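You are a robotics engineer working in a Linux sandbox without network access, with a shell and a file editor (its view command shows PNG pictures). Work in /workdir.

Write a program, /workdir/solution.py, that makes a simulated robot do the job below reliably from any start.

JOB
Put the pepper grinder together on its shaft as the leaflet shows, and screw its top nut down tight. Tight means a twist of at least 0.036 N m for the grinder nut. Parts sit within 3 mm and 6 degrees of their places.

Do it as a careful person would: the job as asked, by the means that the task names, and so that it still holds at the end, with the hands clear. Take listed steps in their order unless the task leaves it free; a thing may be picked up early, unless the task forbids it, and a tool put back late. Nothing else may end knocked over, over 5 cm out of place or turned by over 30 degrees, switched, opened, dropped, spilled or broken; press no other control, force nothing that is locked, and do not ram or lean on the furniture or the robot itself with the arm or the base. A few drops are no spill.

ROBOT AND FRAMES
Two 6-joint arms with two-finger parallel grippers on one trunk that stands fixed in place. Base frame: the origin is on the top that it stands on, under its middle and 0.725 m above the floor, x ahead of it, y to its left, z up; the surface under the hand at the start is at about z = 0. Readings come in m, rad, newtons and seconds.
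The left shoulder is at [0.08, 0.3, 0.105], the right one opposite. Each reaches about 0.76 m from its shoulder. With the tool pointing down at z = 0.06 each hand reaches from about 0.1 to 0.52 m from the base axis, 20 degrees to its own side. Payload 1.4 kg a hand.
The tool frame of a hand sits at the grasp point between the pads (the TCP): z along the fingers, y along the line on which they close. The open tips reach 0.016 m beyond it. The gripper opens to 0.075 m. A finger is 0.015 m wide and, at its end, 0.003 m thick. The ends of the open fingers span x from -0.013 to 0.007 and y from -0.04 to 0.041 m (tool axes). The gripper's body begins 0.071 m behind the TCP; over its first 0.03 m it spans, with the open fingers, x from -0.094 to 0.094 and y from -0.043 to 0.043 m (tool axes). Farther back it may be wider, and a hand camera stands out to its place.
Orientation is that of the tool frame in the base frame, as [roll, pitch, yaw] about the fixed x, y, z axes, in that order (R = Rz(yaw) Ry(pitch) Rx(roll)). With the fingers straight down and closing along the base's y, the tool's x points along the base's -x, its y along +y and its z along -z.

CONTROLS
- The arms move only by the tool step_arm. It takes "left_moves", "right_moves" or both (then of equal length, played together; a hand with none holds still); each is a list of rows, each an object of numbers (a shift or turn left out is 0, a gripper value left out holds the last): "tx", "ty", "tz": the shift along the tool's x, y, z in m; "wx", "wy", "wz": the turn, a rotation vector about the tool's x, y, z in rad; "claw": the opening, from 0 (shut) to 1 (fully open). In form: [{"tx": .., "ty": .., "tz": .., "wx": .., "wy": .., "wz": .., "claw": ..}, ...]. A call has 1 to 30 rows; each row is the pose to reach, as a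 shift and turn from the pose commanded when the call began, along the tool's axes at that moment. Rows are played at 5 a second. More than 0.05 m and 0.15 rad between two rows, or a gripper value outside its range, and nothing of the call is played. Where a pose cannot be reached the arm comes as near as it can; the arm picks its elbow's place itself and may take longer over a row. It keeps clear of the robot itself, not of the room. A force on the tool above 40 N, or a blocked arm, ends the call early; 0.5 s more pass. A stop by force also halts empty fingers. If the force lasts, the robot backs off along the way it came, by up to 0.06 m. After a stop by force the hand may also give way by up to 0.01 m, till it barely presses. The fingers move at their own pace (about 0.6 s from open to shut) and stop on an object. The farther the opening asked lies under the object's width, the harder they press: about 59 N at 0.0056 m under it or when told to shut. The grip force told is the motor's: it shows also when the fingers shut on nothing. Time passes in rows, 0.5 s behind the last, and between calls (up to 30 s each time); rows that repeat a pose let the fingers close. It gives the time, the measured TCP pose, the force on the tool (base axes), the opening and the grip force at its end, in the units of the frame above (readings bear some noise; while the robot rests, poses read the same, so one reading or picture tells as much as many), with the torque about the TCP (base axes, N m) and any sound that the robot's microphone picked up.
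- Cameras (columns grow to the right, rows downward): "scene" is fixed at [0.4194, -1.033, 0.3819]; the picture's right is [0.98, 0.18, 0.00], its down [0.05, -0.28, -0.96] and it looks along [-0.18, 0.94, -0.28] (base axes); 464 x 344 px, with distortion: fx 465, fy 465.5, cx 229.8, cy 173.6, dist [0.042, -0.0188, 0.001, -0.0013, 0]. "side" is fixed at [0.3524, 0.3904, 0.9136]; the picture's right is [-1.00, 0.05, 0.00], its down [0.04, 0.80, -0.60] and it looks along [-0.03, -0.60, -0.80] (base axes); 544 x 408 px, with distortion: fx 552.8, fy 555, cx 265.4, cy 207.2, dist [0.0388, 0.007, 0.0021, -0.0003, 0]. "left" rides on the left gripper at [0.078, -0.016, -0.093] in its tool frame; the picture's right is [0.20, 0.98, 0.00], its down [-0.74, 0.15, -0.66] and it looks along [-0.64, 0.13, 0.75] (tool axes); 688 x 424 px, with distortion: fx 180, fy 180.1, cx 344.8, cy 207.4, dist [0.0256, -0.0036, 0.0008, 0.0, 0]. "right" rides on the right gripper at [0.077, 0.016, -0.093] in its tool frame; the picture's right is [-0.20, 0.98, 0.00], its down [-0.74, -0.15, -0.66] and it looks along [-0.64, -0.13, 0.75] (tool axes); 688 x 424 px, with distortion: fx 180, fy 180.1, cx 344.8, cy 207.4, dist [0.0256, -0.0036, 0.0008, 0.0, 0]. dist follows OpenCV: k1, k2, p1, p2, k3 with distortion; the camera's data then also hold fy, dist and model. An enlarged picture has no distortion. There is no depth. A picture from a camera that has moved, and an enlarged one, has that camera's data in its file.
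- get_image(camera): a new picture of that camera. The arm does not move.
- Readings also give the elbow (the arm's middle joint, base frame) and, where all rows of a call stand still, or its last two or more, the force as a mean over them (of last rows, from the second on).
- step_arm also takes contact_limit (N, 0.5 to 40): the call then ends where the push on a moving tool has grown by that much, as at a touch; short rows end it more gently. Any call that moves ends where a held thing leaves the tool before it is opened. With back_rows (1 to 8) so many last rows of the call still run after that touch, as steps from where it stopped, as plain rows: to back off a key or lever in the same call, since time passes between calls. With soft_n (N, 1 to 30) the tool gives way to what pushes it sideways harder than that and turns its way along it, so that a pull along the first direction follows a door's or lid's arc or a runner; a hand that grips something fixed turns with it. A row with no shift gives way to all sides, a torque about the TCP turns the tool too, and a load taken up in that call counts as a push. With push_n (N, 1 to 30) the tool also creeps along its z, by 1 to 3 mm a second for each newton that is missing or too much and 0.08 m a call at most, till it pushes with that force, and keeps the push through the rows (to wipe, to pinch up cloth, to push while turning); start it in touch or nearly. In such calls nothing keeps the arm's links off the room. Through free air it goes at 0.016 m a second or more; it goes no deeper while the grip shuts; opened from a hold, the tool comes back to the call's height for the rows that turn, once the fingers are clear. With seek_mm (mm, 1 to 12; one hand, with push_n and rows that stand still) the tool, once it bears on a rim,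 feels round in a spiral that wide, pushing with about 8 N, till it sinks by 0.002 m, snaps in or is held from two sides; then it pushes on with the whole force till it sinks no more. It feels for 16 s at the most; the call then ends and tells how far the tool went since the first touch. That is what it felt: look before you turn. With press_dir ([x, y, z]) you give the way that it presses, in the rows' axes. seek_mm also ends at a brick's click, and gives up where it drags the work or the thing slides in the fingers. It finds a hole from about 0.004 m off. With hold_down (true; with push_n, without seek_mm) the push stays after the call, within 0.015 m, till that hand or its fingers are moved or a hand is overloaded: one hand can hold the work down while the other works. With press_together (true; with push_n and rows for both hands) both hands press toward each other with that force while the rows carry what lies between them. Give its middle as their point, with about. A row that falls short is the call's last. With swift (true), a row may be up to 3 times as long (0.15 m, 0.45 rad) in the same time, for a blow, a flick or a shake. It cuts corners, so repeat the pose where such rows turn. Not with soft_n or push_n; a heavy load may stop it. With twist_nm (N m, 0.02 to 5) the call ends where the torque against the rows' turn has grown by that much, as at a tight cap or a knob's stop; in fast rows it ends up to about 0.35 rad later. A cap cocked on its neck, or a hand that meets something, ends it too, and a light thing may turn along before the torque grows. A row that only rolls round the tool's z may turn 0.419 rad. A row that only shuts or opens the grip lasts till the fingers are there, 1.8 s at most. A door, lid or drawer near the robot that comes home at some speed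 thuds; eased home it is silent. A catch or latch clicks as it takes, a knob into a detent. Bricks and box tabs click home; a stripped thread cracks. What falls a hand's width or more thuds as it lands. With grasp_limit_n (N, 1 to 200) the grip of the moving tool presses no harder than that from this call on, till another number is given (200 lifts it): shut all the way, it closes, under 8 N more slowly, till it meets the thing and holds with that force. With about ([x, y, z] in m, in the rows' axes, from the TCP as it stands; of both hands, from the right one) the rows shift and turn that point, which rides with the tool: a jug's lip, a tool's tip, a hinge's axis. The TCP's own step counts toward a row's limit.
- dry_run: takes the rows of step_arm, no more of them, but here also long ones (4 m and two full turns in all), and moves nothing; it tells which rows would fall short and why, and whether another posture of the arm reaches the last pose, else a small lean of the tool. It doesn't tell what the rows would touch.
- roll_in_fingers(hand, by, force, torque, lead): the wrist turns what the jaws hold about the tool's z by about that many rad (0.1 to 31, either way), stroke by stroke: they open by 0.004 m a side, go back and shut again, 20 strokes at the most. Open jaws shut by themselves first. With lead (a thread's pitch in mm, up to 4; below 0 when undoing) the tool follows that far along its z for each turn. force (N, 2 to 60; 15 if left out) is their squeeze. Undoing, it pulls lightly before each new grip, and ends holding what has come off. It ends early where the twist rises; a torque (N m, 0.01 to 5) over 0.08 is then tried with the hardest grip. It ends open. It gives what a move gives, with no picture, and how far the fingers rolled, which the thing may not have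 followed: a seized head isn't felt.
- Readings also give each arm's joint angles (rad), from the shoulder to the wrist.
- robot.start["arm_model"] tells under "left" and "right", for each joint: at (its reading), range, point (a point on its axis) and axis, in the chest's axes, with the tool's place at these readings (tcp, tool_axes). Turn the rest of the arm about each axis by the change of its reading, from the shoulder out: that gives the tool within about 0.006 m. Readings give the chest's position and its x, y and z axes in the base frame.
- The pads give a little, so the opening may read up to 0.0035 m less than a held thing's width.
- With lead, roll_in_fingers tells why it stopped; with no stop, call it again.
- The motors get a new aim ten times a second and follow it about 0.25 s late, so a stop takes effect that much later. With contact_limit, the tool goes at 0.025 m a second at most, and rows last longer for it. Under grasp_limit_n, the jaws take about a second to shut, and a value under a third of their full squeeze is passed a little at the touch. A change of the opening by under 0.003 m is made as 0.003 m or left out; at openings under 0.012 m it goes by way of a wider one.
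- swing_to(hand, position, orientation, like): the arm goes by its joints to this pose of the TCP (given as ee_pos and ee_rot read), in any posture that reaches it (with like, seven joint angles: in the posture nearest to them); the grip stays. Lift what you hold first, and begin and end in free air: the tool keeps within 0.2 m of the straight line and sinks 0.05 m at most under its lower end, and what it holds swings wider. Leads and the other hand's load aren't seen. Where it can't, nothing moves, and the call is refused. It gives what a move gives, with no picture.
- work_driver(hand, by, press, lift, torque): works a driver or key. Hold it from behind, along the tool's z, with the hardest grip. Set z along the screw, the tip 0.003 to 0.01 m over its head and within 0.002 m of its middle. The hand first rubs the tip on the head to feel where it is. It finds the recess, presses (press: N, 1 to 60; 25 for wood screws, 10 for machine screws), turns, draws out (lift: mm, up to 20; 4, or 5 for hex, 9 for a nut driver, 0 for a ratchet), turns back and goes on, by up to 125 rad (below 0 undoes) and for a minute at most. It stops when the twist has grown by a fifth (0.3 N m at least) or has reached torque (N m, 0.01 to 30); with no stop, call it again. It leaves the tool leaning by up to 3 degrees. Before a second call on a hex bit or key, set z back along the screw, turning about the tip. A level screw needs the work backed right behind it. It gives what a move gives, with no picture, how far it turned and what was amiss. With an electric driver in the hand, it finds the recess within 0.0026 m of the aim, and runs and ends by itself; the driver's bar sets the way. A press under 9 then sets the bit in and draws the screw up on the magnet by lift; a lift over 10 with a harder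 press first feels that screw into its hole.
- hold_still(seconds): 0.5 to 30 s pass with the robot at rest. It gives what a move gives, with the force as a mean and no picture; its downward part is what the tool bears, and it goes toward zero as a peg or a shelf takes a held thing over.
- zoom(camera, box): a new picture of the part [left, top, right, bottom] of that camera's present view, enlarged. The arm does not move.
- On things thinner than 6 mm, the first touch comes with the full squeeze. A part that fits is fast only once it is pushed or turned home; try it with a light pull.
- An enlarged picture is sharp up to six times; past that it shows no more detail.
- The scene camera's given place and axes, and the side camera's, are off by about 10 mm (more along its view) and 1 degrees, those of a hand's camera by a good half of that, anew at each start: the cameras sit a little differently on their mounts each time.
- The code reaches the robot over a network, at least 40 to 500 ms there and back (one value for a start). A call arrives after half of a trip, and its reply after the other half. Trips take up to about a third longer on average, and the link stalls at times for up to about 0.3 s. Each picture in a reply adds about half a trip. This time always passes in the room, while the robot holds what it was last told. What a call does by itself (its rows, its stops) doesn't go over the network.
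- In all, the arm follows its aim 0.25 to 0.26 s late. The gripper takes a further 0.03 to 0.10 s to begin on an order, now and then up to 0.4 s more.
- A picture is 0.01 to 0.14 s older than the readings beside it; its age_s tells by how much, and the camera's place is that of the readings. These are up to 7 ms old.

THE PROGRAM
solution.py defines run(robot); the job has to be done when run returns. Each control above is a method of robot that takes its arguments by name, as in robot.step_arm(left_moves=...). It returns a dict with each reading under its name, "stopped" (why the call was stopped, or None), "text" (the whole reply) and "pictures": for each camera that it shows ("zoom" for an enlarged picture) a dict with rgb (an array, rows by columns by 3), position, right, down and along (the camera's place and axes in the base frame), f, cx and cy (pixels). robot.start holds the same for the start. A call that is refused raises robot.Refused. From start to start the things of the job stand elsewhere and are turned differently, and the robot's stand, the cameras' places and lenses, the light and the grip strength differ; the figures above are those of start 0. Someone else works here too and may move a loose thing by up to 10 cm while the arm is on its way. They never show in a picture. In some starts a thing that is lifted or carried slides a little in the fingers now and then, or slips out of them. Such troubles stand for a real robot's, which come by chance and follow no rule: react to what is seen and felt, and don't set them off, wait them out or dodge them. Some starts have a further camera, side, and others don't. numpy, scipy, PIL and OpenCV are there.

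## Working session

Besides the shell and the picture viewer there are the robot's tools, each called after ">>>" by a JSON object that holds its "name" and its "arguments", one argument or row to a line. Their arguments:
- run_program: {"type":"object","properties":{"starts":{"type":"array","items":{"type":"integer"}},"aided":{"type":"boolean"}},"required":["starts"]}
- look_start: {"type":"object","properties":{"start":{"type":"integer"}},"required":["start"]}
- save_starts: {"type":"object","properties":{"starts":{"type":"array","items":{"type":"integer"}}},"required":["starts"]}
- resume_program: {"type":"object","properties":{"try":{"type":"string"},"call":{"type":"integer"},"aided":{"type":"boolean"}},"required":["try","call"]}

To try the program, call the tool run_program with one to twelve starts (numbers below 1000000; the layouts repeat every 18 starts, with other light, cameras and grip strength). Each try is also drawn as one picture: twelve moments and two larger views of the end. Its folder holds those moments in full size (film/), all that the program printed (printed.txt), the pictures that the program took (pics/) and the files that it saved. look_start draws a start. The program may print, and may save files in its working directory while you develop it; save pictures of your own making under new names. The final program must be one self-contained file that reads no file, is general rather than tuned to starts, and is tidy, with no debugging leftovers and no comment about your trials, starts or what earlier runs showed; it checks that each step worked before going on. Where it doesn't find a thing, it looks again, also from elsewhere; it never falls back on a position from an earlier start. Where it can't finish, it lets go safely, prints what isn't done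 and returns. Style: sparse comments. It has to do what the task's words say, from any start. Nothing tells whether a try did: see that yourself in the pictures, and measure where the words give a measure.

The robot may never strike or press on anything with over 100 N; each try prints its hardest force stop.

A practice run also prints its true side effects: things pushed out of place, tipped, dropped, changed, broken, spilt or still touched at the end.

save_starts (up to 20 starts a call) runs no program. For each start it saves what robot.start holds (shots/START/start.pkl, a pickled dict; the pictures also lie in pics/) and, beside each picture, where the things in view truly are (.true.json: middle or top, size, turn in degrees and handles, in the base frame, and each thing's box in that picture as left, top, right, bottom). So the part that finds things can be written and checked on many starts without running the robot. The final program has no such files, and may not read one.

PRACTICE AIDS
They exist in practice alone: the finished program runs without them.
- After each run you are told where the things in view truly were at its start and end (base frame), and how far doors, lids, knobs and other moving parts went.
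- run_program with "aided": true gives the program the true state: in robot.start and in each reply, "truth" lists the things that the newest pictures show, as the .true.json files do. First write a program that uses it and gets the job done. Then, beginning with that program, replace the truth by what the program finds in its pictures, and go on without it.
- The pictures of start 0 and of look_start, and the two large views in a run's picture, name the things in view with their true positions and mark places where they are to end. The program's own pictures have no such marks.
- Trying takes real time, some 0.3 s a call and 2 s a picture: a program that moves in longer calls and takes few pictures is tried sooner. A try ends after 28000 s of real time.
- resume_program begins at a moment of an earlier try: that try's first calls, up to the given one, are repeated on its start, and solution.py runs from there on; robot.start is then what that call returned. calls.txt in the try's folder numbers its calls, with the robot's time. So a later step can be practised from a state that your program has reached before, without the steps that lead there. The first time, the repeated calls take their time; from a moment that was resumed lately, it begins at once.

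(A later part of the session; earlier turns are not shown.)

```bash
cd /workdir && ls dev dev/src runs && wc -l dev/src/*.py
```

```text
Foot is LOOSE (rubber pad 2mm, disc top z=.026). Cone grasp+in-hand fit work (run 009). lean>45 hides the disc from the camera.
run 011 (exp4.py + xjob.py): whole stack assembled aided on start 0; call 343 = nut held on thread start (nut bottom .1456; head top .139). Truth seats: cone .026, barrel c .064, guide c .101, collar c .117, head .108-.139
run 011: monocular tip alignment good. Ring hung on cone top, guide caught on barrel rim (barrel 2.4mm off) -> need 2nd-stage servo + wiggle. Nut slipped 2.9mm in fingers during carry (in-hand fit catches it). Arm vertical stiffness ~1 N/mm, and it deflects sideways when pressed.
dev:
build.sh
calib1.py
calib2.py
dbg.py
exp1.py
exp2.py
exp3.py
exp4.py
exp5.py
geo.pkl
geo1.py
geo2.py
geo3.py
kin.py
m.png
m2.png
mont.py
ov_left_0.png
ov_left_1.png
ov_right_0.png
ov_right_1.png
ov_scene_0.png
ov_scene_1.png
ov_side_0.png
ov_side_1.png
overview.py
prof.py
sets.pkl
sol.py
src
t1.py
t2.py
t3.py
t4.py
t5.py
t6.py
t7.py
ws.py
xjob.py
xlib.py

dev/src:
a_base.py
b_shapes.py
c_parts.py
d_vision.py
e_arm.py
f_space.py
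g_scene.py
h_work.py

runs:
002_start9
003_start13
004_start0
005_start0
006_start0
006_start18
006_start36
007_start0
008_start0
009_start0
010_start0
011_start0
012_start0
   97 dev/src/a_base.py
  141 dev/src/b_shapes.py
   60 dev/src/c_parts.py
  201 dev/src/d_vision.py
  216 dev/src/e_arm.py
   69 dev/src/f_space.py
   87 dev/src/g_scene.py
   63 dev/src/h_work.py
  934 total
```

```bash
cd /workdir && cat runs/012_start0/printed.txt | head -80
```

```text
on nut [ 334.54 -161.59  152.52] [ 0.83  0.51 56.99] 0.65 | truth [0.335, -0.16, 0.154] -180.0 1 foot [0.334, -0.161, 0.08] -45.0 1 head -61.0 call 1
range [-35 -30 -25 -20 -15 -10  -5   0   5  10  15  20  25  30  35  40  45  50  55  60  65  70  75  80  85  90]
heading 45.08518983576793
first None [-2.6, -0.2, 8.8]
first nut [ 334.59 -164.    152.18] [-0.06  0.36 57.  ] 0.67 | truth [0.334, -0.162, 0.153] 100.0 0 foot [0.334, -0.162, 0.08] -46.0 0 head -62.0 call 3
open0 nut [ 333.85 -163.81  152.83] [ 0.27 -0.34 57.  ] 0.75 | truth [0.333, -0.161, 0.153] 100.0 0 foot [0.333, -0.161, 0.08] -46.0 0 head -62.0 call 5
back0 nut [ 333.18 -161.72  152.58] [-0.33  0.26 57.  ] 0.71 | truth [0.333, -0.161, 0.153] 100.0 0 foot [0.333, -0.161, 0.08] -46.0 0 head -62.0 call 7
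   stroke None [-2.5, -2.8, -0.3] [0.02, -0.07, 0.02] 0.0172 12.5 [ 0.5  -0.37 -1.25  0.32  8.12  4.82]
open1 nut [ 333.16 -161.81  152.31] [ 0.32 -0.55 57.  ] 0.77 | truth [0.333, -0.161, 0.153] -24.0 0 foot [0.333, -0.161, 0.08] -47.0 0 head -62.0 call 13
back1 nut [ 333.33 -161.8   152.27] [-0.16  0.27 57.  ] 0.71 | truth [0.333, -0.161, 0.153] -24.0 0 foot [0.333, -0.161, 0.08] -47.0 0 head -62.0 call 15
   stroke None [-1.2, -3.7, 0.9] [0.03, 0.02, 0.06] 0.0175 12.6 [-1.18  0.91 -1.54 -0.69 -5.69  6.77]
back2 nut [ 333.17 -161.47  151.81] [-0.09  0.4  57.  ] 0.71 | truth [0.333, -0.161, 0.153] -149.0 0 foot [0.333, -0.161, 0.08] -47.0 0 head -62.0 call 21
   stroke None [-2.5, -2.9, -0.7] [0.01, -0.02, 0.01] 0.0175 6.8 [-0.26 -0.37 -1.37  1.31 -0.38  7.54]
back3 nut [ 333.32 -161.51  151.75] [ 0.01  0.52 57.  ] 0.74 | truth [0.333, -0.161, 0.152] 88.0 0 foot [0.333, -0.161, 0.08] -47.0 0 head -62.0 call 27
   stroke None [0.6, -1.8, 2.3] [0.04, -0.01, 0.01] 0.0175 12.4 [ 0.26 -0.71 -0.38  4.87 -5.63  5.11]
back4 nut [ 333.04 -161.03  151.09] [-0.05  0.34 57.  ] 0.74 | truth [0.333, -0.161, 0.152] -37.0 0 foot [0.333, -0.161, 0.08] -47.0 0 head -62.0 call 33
   stroke None [-0.6, -1.3, -1.1] [0.01, 0.05, 0.02] 0.0175 6.0 [-0.05 -0.82 -1.11  5.98 -7.04 -0.87]
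back5 nut [ 333.23 -160.97  150.69] [-0.26  0.3  57.  ] 0.76 | truth [0.334, -0.161, 0.152] -162.0 0 foot [0.334, -0.161, 0.08] -47.0 0 head -62.0 call 38
   stroke None [-2.4, -3.6, 0.0] [0.1, -0.05, 0.08] 0.0172 9.6 [-0.2  -0.22 -0.72  0.92 -9.17  8.84]
back6 nut [ 333.41 -161.06  150.41] [-0.34  0.47 57.  ] 0.75 | truth [0.334, -0.161, 0.151] 72.0 0 foot [0.334, -0.161, 0.08] -47.0 0 head -63.0 call 45
   stroke None [-1.1, -2.1, 0.5] [-0.01, 0.04, 0.01] 0.0172 5.8 [ 0.19 -0.98 -0.39  0.83 -3.79  6.66]
back7 nut [ 333.4  -161.1   150.04] [-0.12  0.43 57.  ] 0.74 | truth [0.334, -0.161, 0.151] -50.0 0 foot [0.334, -0.161, 0.08] -47.0 0 head -63.0 call 51
   stroke None [1.1, 0.7, 3.3] [0.12, 0.01, 0.05] 0.0175 6.3 [ 0.13  0.06  0.03 -5.73  7.42  7.51]
back8 nut [ 333.42 -161.54  150.01] [ 0.02  0.42 57.  ] 0.74 | truth [0.334, -0.161, 0.15] -174.0 0 foot [0.334, -0.161, 0.08] -48.0 0 head -63.0 call 58
   stroke None [-2.2, -1.8, 0.2] [-0.06, 0.03, 0.04] 0.0175 6.5 [-0.12 -0.42 -1.39  0.13 -1.86  9.62]
back9 nut [ 333.26 -161.37  149.7 ] [-0.06  0.43 57.  ] 0.75 | truth [0.334, -0.161, 0.15] 62.0 0 foot [0.334, -0.161, 0.08] -48.0 0 head -63.0 call 64
   stroke None [-1.6, -1.4, 4.6] [-0.03, 0.06, 0.03] 0.0175 12.2 [ 0.43 -0.87 -0.97  0.11 -3.34  4.17]
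back10 nut [ 333.82 -160.91  149.29] [-0.22  0.46 57.  ] 0.73 | truth [0.334, -0.161, 0.15] -62.0 0 foot [0.334, -0.161, 0.08] -48.0 0 head -63.0 call 71
   stroke None [-1.9, -2.0, 0.2] [0.02, -0.02, 0.03] 0.0175 12.0 [ 1.68 -0.32 -1.35 -5.49  4.91  5.57]
back11 nut [ 333.88 -160.84  148.83] [-0.29  0.32 57.  ] 0.73 | truth [0.334, -0.16, 0.149] 173.0 0 foot [0.334, -0.16, 0.08] -49.0 0 head -64.0 call 77
   stroke None [-3.7, -1.9, 0.9] [0.08, -0.02, 0.01] 0.0172 11.2 [ 0.74 -0.41 -0.62 -4.76  1.63  5.15]
back12 nut [ 333.71 -160.35  148.58] [-0.22  0.41 57.  ] 0.72 | truth [0.334, -0.16, 0.149] 48.0 0 foot [0.334, -0.16, 0.08] -49.0 0 head -64.0 call 83
   stroke None [-1.9, -1.4, 0.0] [0.09, 0.01, 0.05] 0.0175 6.9 [-0.3  -0.35 -1.18  3.94 -2.53  7.54]
back13 nut [ 333.9  -160.47  148.35] [-0.21  0.4  57.  ] 0.72 | truth [0.334, -0.16, 0.149] -77.0 0 foot [0.334, -0.16, 0.08] -49.0 0 head -64.0 call 89
   stroke None [-2.7, -1.5, 2.8] [0.05, -0.03, 0.03] 0.0172 10.5 [-0.39 -0.21 -1.74 -0.42  7.3   8.87]
back14 nut [ 333.77 -160.16  147.9 ] [-0.19  0.45 57.  ] 0.72 | truth [0.334, -0.16, 0.148] 158.0 0 foot [0.334, -0.16, 0.08] -49.0 0 head -64.0 call 95
   stroke None [-1.9, -3.2, 1.2] [0.08, 0.02, 0.03] 0.0172 12.1 [ 0.06 -0.53 -0.72 -1.51 -2.59  1.2 ]
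back15 nut [ 333.94 -160.48  147.62] [ 0.14  0.35 57.  ] 0.72 | truth [0.334, -0.16, 0.148] 34.0 0 foot [0.334, -0.16, 0.08] -49.0 0 head -64.0 call 102
   stroke None [-3.3, -2.5, 2.2] [-0.04, -0.05, 0.04] 0.0175 11.9 [ 0.35 -0.38 -0.47  3.8   2.85  6.38]
back16 nut [ 334.14 -160.2   147.06] [-0.02  0.36 57.  ] 0.72 | truth [0.334, -0.16, 0.148] -90.0 0 foot [0.334, -0.16, 0.08] -50.0 0 head -65.0 call 108
   stroke None [0.4, 0.1, 2.2] [0.04, 0.03, 0.09] 0.0175 6.4 [ 1.92 -1.45 -1.6  -1.8   2.73 13.03]
back17 nut [ 334.31 -159.99  146.88] [-0.11  0.33 57.  ] 0.73 | truth [0.334, -0.159, 0.147] 166.0 0 foot [0.334, -0.159, 0.08] -50.0 0 head -65.0 call 114
   stroke None [-0.3, -0.3, 5.2] [-0.05, 0.08, 0.07] 0.0175 10.6 [-1.5  -2.49 -1.16 -3.52  3.17  4.07]
back18 nut [ 330.64 -160.33  146.87] [-0.02  0.36 57.  ] 0.70 | truth [0.331, -0.16, 0.147] 119.0 0 foot [0.331, -0.16, 0.08] -87.0 0 head -103.0 call 119
   stroke None [-1.6, -3.7, 0.8] [0.07, -0.07, 0.04] 0.0175 6.9 [-0.44 -0.25 -1.52 -7.84  4.78 12.63]
back19 nut [ 328.39 -159.85  146.93] [ 0.24  0.35 57.  ] 0.70 | truth [0.329, -0.159, 0.147] 112.0 0 foot [0.329, -0.159, 0.08] -93.0 0 head -109.0 call 126
   stroke None [-3.9, -3.2, -0.7] [0.05, 0.0, 0.09] 0.0175 11.2 [ 0.74 -0.58 -1.64 -6.91 -3.85 12.36]
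back20 nut [ 326.36 -158.15  146.78] [-0.12  0.48 57.  ] 0.71 | truth [0.327, -0.158, 0.147] 48.0 0 foot [0.327, -0.158, 0.08] -157.0 0 head -173.0 call 132
   stroke None [-1.8, -3.8, 0.6] [0.03, 0.03, 0.07] 0.0175 10.6 [-1.96  0.91 -2.19  1.94  4.87 12.88]
back21 nut [ 320.9  -155.05  147.09] [-0.32  0.34 57.  ] 0.65 | truth [0.321, -0.154, 0.147] 24.0 0 foot [0.321, -0.154, 0.08] 179.0 0 head 162.0 call 139
   stroke None [-3.1, -2.7, 0.2] [-0.04, -0.04, 0.01] 0.0175 6.1 [  1.71  -0.19  -1.7    4.   -14.86   3.48]
back22 nut [ 324.48 -155.53  146.57] [-0.02  0.46 57.  ] 0.69 | truth [0.325, -0.155, 0.147] 4.0 0 foot [0.325, -0.155, 0.08] 159.0 0 head 143.0 call 146
   stroke None [-0.5, -1.7, -0.3] [0.02, -0.02, 0.02] 0.0172 10.3 [ 2.23 -2.39 -0.93 -5.17 -8.49 14.97]
back23 nut [ 323.98 -155.73  146.87] [-0.1   0.42 57.  ] 0.74 | truth [0.324, -0.155, 0.147] -25.0 0 foot [0.324, -0.155, 0.08] 130.0 0 head 114.0 call 153
   stroke None [-2.7, -1.5, 0.4] [-0.03, 0.11, 0.06] 0.0175 12.6 [ 3.24  0.3  -1.38  0.1  -1.7   7.63]
back24 nut [ 325.76 -153.58  147.02] [ 0.14  0.4  57.  ] 0.75 | truth [0.326, -0.153, 0.147] -99.0 0 foot [0.326, -0.153, 0.08] 57.0 0 head 40.0 call 158
   stroke None [-0.7, -2.3, -0.8] [0.02, 0.06, 0.07] 0.0172 9.9 [ 0.88 -0.48 -0.94  0.64  0.54 15.04]
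back25 nut [ 324.39 -151.74  146.75] [-0.04  0.34 57.  ] 0.71 | truth [0.325, -0.152, 0.147] -134.0 0 foot [0.325, -0.152, 0.08] 22.0 0 head 5.0 call 165
   stroke None [-1.4, -3.2, 0.3] [0.09, -0.03, 0.08] 0.0172 11.3 [  0.15  -1.99  -1.54  -6.63 -10.29   8.08]
end nut [ 324.16 -153.18  147.01] [ 0.55 -0.52 56.99] 0.77 | truth [0.325, -0.153, 0.147] 158.0 0 foot [0.325, -0.153, 0.08] -46.0 0 head -63.0 call 170
clear nut [ 324.73 -153.29  146.79] [ 0.02 -0.12 57.  ] 0.61 | truth [0.325, -0.153, 0.147] 158.0 0 foot [0.325, -0.153, 0.08] -46.0 0 head -63.0 call 172
```

```bash
cd /workdir && cat dev/src/a_base.py dev/src/b_shapes.py dev/src/c_parts.py
```

```text
"""Assembles the pepper grinder on its shaft and screws the nut tight.

The hand cameras find the board, calibrate the soft arms on its edges and locate each part by
fitting its outline. Lengths are in metres; poses are 4x4 matrices in the board-anchored base frame.
"""
from functools import cached_property

import cv2
import numpy as np
from scipy import ndimage
from scipy.sparse import csgraph
from scipy.spatial import ConvexHull
from scipy.spatial.transform import Rotation

MM = 1e-3
DEG = np.pi / 180
UP = np.array([0.0, 0.0, 1.0])


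class Trouble(Exception):
    """A step that did not work out."""


def unit(v):
    v = np.asarray(v, float)
    return v / (np.linalg.norm(v, axis=-1, keepdims=True) + 1e-12)


def rot(v):
    return Rotation.from_rotvec(v).as_matrix()


def rotvec(R):
    return Rotation.from_matrix(R).as_rotvec()


def about(axis, angles):
    """Rotations about the x, y or z axis (0, 1, 2)."""
    i, j = (axis + 1) % 3, (axis + 2) % 3
    R = np.zeros(np.shape(angles) + (3, 3))
    R[..., axis, axis] = 1
    R[..., i, i] = R[..., j, j] = np.cos(angles)
    R[..., j, i] = np.sin(angles)
    R[..., i, j] = -R[..., j, i]
    return R


def pose(R=np.eye(3), p=(0, 0, 0)):
    T = np.zeros(np.broadcast_shapes(np.shape(R)[:-2], np.shape(p)[:-1]) + (4, 4))
    T[..., :3, :3], T[..., :3, 3], T[..., 3, 3] = R, p, 1
    return T


def inv(T):
    R = np.swapaxes(T[..., :3, :3], -1, -2)
    return pose(R, -(R @ T[..., :3, 3:])[..., 0])


def apply(T, points):
    points = np.asarray(points, float)
    if T.ndim > 2 and points.ndim > 1:
        return points @ np.swapaxes(T[..., :3, :3], -1, -2) + T[..., None, :3, 3]
    return points @ np.swapaxes(T[..., :3, :3], -1, -2) + T[..., :3, 3]


def nudged(T, d):
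    """T shifted by d[:3] and turned by d[3:] about its own origin, both in world axes."""
    return pose(rot(d[3:]) @ T[:3, :3], T[:3, 3] + d[:3])


def offset(T, origin):
    """The d for which nudged(origin, d) is T."""
    return np.r_[T[:3, 3] - origin[:3, 3], rotvec(T[:3, :3] @ origin[:3, :3].T)]


def shifted(T, d):
    return pose(T[..., :3, :3], T[..., :3, 3] + d)


def turn_between(a, b):
    """The shortest rotation that takes direction a to direction b."""
    axis = np.cross(a, b)
    if np.linalg.norm(axis) < 1e-9:
        axis = np.cross(a, [0.6, 0.8, 0.0])
    return rot(unit(axis) * angle(a, b))


def angle(a, b):
    return float(np.arccos(np.clip(unit(a) @ unit(b), -1, 1)))


def heading(a):
    return np.array([np.cos(a), np.sin(a), 0.0])


def spread(*sigmas):
    return np.diag(np.square(np.hstack(sigmas).astype(float)))


class Lathe:
    """A body of revolution about z. The profile (r, z in mm) runs outward from the bottom."""

    def __init__(self, profile, bands=()):
        self.profile = np.array(profile, float) * MM
        self.radius, self.height = self.profile.max(0)
        self.profile[:, 1] -= self.height / 2
        self.bound = np.hypot(self.radius, self.height / 2)
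        self.step = np.roll(self.profile, -1, 0) - self.profile
        self.normal = unit(self.step[:, ::-1] * [1, -1])
        before = np.roll(self.normal, 1, 0)
        self.bend = np.arctan2(before[:, 0] * self.normal[:, 1] - before[:, 1] * self.normal[:, 0],
                               (before * self.normal).sum(1))
        self.crease = np.abs(self.bend) > 32 * DEG
        self.crease[list(bands)] = True
        self.cell = 0.1 * MM
        self.corner = np.array([0, -self.height / 2 - MM])
        solid = np.zeros((int(self.height / self.cell) + 21, int(self.radius / self.cell) + 11), np.uint8)
        cv2.fillPoly(solid, [np.round((self.profile - self.corner) / self.cell).astype(np.int32)], 1)
        self.solid = cv2.erode(solid, np.ones((5, 5), np.uint8)) > 0

    def contains(self, points):
        r = np.hypot(points[..., 0], points[..., 1]) / self.cell
        z = (points[..., 2] - self.corner[1]) / self.cell
        rows, columns = self.solid.shape
        return self.solid[np.clip(z + 0.5, 0, rows - 1).astype(int), np.clip(r + 0.5, 0, columns - 1).astype(int)]

    def distance(self, points):
        out = np.hypot(points[..., 0], points[..., 1]) - self.radius
        over = np.abs(points[..., 2]) - self.height / 2
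        return np.hypot(np.maximum(out, 0), np.maximum(over, 0)) + np.minimum(np.maximum(out, over), 0)

    def hides(self, points, eye):
        ray = unit(eye - points)
        a = (ray[:, :2] ** 2).sum(1) + 1e-12
        b = (ray[:, :2] * points[:, :2]).sum(1) / a
        reach = b * b - ((points[:, :2] ** 2).sum(1) - self.radius ** 2) / a
        root = np.sqrt(np.maximum(reach, 0))
        ends = (np.array([-0.5, 0.5]) * self.height - points[:, 2:]) / (ray[:, 2:] + 1e-12)
        near = np.maximum(np.maximum(-b - root, ends.min(1)), 0)
        far = np.minimum(np.minimum(root - b, ends.max(1)), np.linalg.norm(eye - points, axis=1))
        t = near[:, None] + (far - near)[:, None] * np.linspace(0.01, 0.99, 40)
        return (far > near) & self.contains(points[:, None] + t[..., None] * ray[:, None]).any(1)

    def edges(self, eye, gap):
        """Points, tangents and outward normals (zero on creases) of the edges seen from eye."""
        rho, facing = np.hypot(eye[0], eye[1]) + 1e-9, np.arctan2(eye[1], eye[0])
        (r, z), (nr, nz) = self.profile.T, self.normal.T
        limb = (nr * r + nz * (z - eye[2])) / (rho * np.where(np.abs(nr) < 1e-9, 1e-9, nr))
        counts = np.where(r > 0, np.maximum(np.round(2 * np.pi * r / gap), 8), 0).astype(int)
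        i = np.repeat(np.arange(len(r)), counts)
        a = np.hstack([(np.arange(n) + 0.5) * 2 * np.pi / max(n, 1) for n in counts])
        front = [nr[k] * (rho * np.cos(a) - r[k]) + nz[k] * (eye[2] - z[k]) > 0 for k in (i - 1, i)]
        rim = (front[0] != front[1]) & (self.bend[i] > 0)
        keep = rim | (front[0] & front[1] & self.crease[i])
        i, a, rim = i[keep], a[keep], rim[keep]
        sides = np.flatnonzero((nr > 0.05) & (np.abs(limb) < 1) & (r + self.step[:, 0] / 2 > 0))
        counts = np.round(np.linalg.norm(self.step[sides], axis=1) / gap).astype(int)
        j = np.tile(np.repeat(sides, counts), 2)
        along = np.tile(np.hstack([(np.arange(n) + 0.5) / max(n, 1) for n in counts] + [[]]), 2)
        b = np.arccos(limb[j]) * np.repeat([1, -1], len(j) // 2)

        def spun(rz, turn):
            return np.c_[rz[:, :1] * np.c_[np.cos(turn + facing), np.sin(turn + facing)], rz[:, 1]]

        points = np.r_[spun(self.profile[i], a), spun(self.profile[j] + along[:, None] * self.step[j], b)]
        tangents = np.r_[spun(np.tile([1.0, 0], (len(i), 1)), a + np.pi / 2), spun(unit(self.step[j]), b)]
        outward = np.r_[spun((self.normal[i] + self.normal[i - 1]) * rim[:, None], a), spun(self.normal[j], b)]
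        seen = ~self.hides(points, eye)
        self.debug = np.r_[i, j + along][seen]
        return points[seen], tangents[seen], outward[seen]


class Hull:
    """A convex body, given by its corners."""

    def __init__(self, corners):
        self.corners = np.array(corners, float)
        hull = ConvexHull(self.corners)
        self.planes = np.unique(hull.equations.round(7), axis=0)
        lines = [(np.delete(hull.simplices[f], k), f, g) for f, row in enumerate(hull.neighbors)
                 for k, g in enumerate(row) if f < g and hull.equations[f, :3] @ hull.equations[g, :3] < 0.9999]
        self.ends = self.corners[[line[0] for line in lines]]
        self.faces = hull.equations[[line[1:] for line in lines]]

    def distance(self, points):
        return (points @ self.planes[:, :3].T + self.planes[:, 3]).max(-1)

    def hides(self, points, eye):
        a = points @ self.planes[:, :3].T + self.planes[:, 3] + 0.2 * MM
        b = eye @ self.planes[:, :3].T + self.planes[:, 3] + 0.2 * MM
        t = a / np.where(np.abs(a - b) < 1e-12, 1e-12, a - b)
        enter, leave = np.where(a > 0, t, 0).max(-1), np.where(b > 0, t, 1).min(-1)
        return (enter < leave) & ~((a > 0) & (b > 0)).any(-1)

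    def edges(self, eye, gap):
        front = self.faces[..., :3] @ eye + self.faces[..., 3] > 0
        rim = np.flatnonzero(front[:, 0] != front[:, 1])
        span = self.ends[:, 1] - self.ends[:, 0]
        counts = np.round(np.linalg.norm(span[rim], axis=1) / gap).astype(int)
        i = np.repeat(rim, counts)
        along = np.hstack([(np.arange(n) + 0.5) / max(n, 1) for n in counts] + [[]])
        return self.ends[i, 0] + along[:, None] * span[i], unit(span[i]), self.faces[i, :, :3].sum(1)


class Union:
    """Several shapes in one frame; only the first `drawn` of them have edges."""

    def __init__(self, pieces, drawn=None):
        self.pieces, self.drawn = pieces, drawn

    def distance(self, points):
        return np.min([piece.distance(points) for piece in self.pieces], 0)

    def hides(self, points, eye):
        return np.any([piece.hides(points, eye) for piece in self.pieces], 0)

    def edges(self, eye, gap):
        found = [np.vstack(x) for x in zip(*(p.edges(eye, gap) for p in self.pieces[:self.drawn]))]
        seen = ~self.hides(found[0], eye)
        return [x[seen] for x in found]


class Balls:
    def __init__(self, centres, radii):
        self.centres, self.radii = centres, radii

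    def distance(self, points):
        squares = (points ** 2).sum(-1)[..., None] + (self.centres ** 2).sum(1) - 2 * points @ self.centres.T
        return (np.sqrt(np.maximum(squares, 0)) - self.radii).min(-1)

    def hides(self, points, eye):
        ray, to = (eye - points)[..., None, :], self.centres - points[..., None, :]
        t = np.clip((to * ray).sum(-1) / (ray * ray).sum(-1), 0, 1)
        return (np.linalg.norm(to - t[..., None] * ray, axis=-1) < self.radii).any(-1)


def box(xs, ys, zs):
    return [(x, y, z) for x in xs for y in ys for z in zs]


SHAPES = {
    "cone": Lathe([(3.54, 0), (12, 0), (12, 8), (9, 18.9), (3.54, 18.9)]),
    "ring": Lathe([(13.85, 0), (17.6, 0), (18.66, 1.05), (18.66, 15.55), (17.42, 16.8), (13.85, 16.8),
                   (12.62, 15.55), (12.62, 1.2)]),
    "barrel": Lathe([(20, 0), (25.3, 0), (26.2, 3.9), (26.4, 11.7), (25.8, 22), (24.8, 38), (24.8, 52), (25.5, 64),
                     (26, 73.7), (24.95, 74.8), (20, 74.8)], bands=(2, 3)),
    "guide": Lathe([(3.52, 0), (18.8, 0), (18.8, 9.2), (24, 9.2), (24, 15), (23.34, 15.66), (4.18, 15.66), (3.52, 15)]),
    "collar": Lathe([(4.19, 0), (7.25, 0), (7.82, 0.57), (7.82, 15.43), (7.25, 16), (4.19, 16), (3.55, 15.36), (3.55, 0.64)]),
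    "head": Lathe([(3.4, 0), (20, 0), (23.5, 2), (25.3, 5.5), (26.1, 10), (26.1, 14), (25.1, 18.6), (22.7, 22.8),
                   (19.6, 26.2), (14, 29.3), (9.5, 30.6), (3.4, 31.2)]),
    "nut": Lathe([(3.5, 0), (8.85, 0), (8.85, 10.1), (8.85, 13.35), (5.9, 16.4), (0, 16.4), (0, 12), (3.5, 12)], bands=(2,)),
    "foot": Lathe([(0, 0), (28, 0), (28, 2), (29, 2), (29, 13), (28, 14), (2.95, 14), (2.95, 134.5), (1.4, 136), (0, 136)]),
}

ORDER = ("cone", "ring", "barrel", "guide", "collar", "head", "nut")
DISC = Lathe([(0, 0), (29, 0), (29, 14), (0, 14)])
SHAFT = Lathe([(0, 0), (3, 0), (3, 136), (0, 136)])
# How high above the foot's underside each part's underside sits, and where along the part it is held.
SEAT = dict(cone=0.014, ring=0.014, barrel=0.014, guide=0.0797, collar=0.0953, head=0.0953, nut=0.1265)
HELD_AT = dict(cone=0.0078, ring=0.0084, barrel=0.032, guide=0.0095, collar=0.008, head=0.011, nut=0.0082)

BOARD_TOP = 0.012
BOARD_HALF = np.array([0.22, 0.15])
BOARD = Hull(box((-0.22, 0.22), (-0.15, 0.15), (0.0015, 0.0105))
             + box((-0.2185, 0.2185), (-0.1485, 0.1485), (0, BOARD_TOP)))
SHEET = Hull(box((-0.21, 0.21), (0,), (0,)) + box((-0.21, 0.21), (0.146,), (0.265,))
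             + box((-0.21, 0.21), (0.148,), (0.264,)) + box((-0.21, 0.21), (0.002,), (0,)))
LEAFLET = Hull(box((-0.21, 0.21), (0, 0.193), (0,)) + box((-0.21, 0.21), (0.144, 0.15), (0.265,)))

# A finger's cross-sections in the tool frame, in mm: z, its back edge's x, its thickness.
FINGER = np.array([(16, -5, 3), (-10, -28, 7), (-29, -52, 14), (-40, -93, 18), (-48, -93, 21), (-70, -93, 21)]) * MM
FINGER_FRONT = 6.5 * MM
OPENING = 0.075
PALM = Hull(box((-0.094, 0.008), (-0.043, 0.043), (-0.062, -0.2)))


def gripper_shape(width, grow=0.0):
    pieces = [Hull([corner for z, back, thick in FINGER[k:k + 2]
                    for corner in box((back - grow, FINGER_FRONT + grow),
                                      side * (width / 2 + np.array([-grow / 3, thick + grow])), (z + grow,))])
              for k in range(len(FINGER) - 1) for side in (-1, 1)]
    return Union(pieces + [PALM], drawn=2)


def finger_balls():
    """Balls (x, distance from the inner face, z, radius) that fill a finger."""
    balls = []
    for z in np.array([14.5, 11, 7, 2, -4, -11, -19, -28, -38, -50, -62]) * MM:
        back, thick = (np.interp(-z, -FINGER[:, 0], FINGER[:, k]) for k in (1, 2))
        r = thick / 2
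        count = int(np.ceil((FINGER_FRONT - back - 2 * r) / max(2.2 * r, 0.007))) + 1
        balls += [(x, r, z, r) for x in np.linspace(back + r, FINGER_FRONT - r, count)]
    return np.array(balls)


FINGER_BALLS = finger_balls()
PALM_BALLS = np.array([(*p, 0.016) for p in box(np.linspace(-0.079, -0.008, 5), np.linspace(-0.028, 0.028, 4), (-0.08,))]
                      + [(-0.044, 0, z, 0.032) for z in (-0.11, -0.135, -0.165)] + [(-0.082, 0, -0.1, 0.018)])
```

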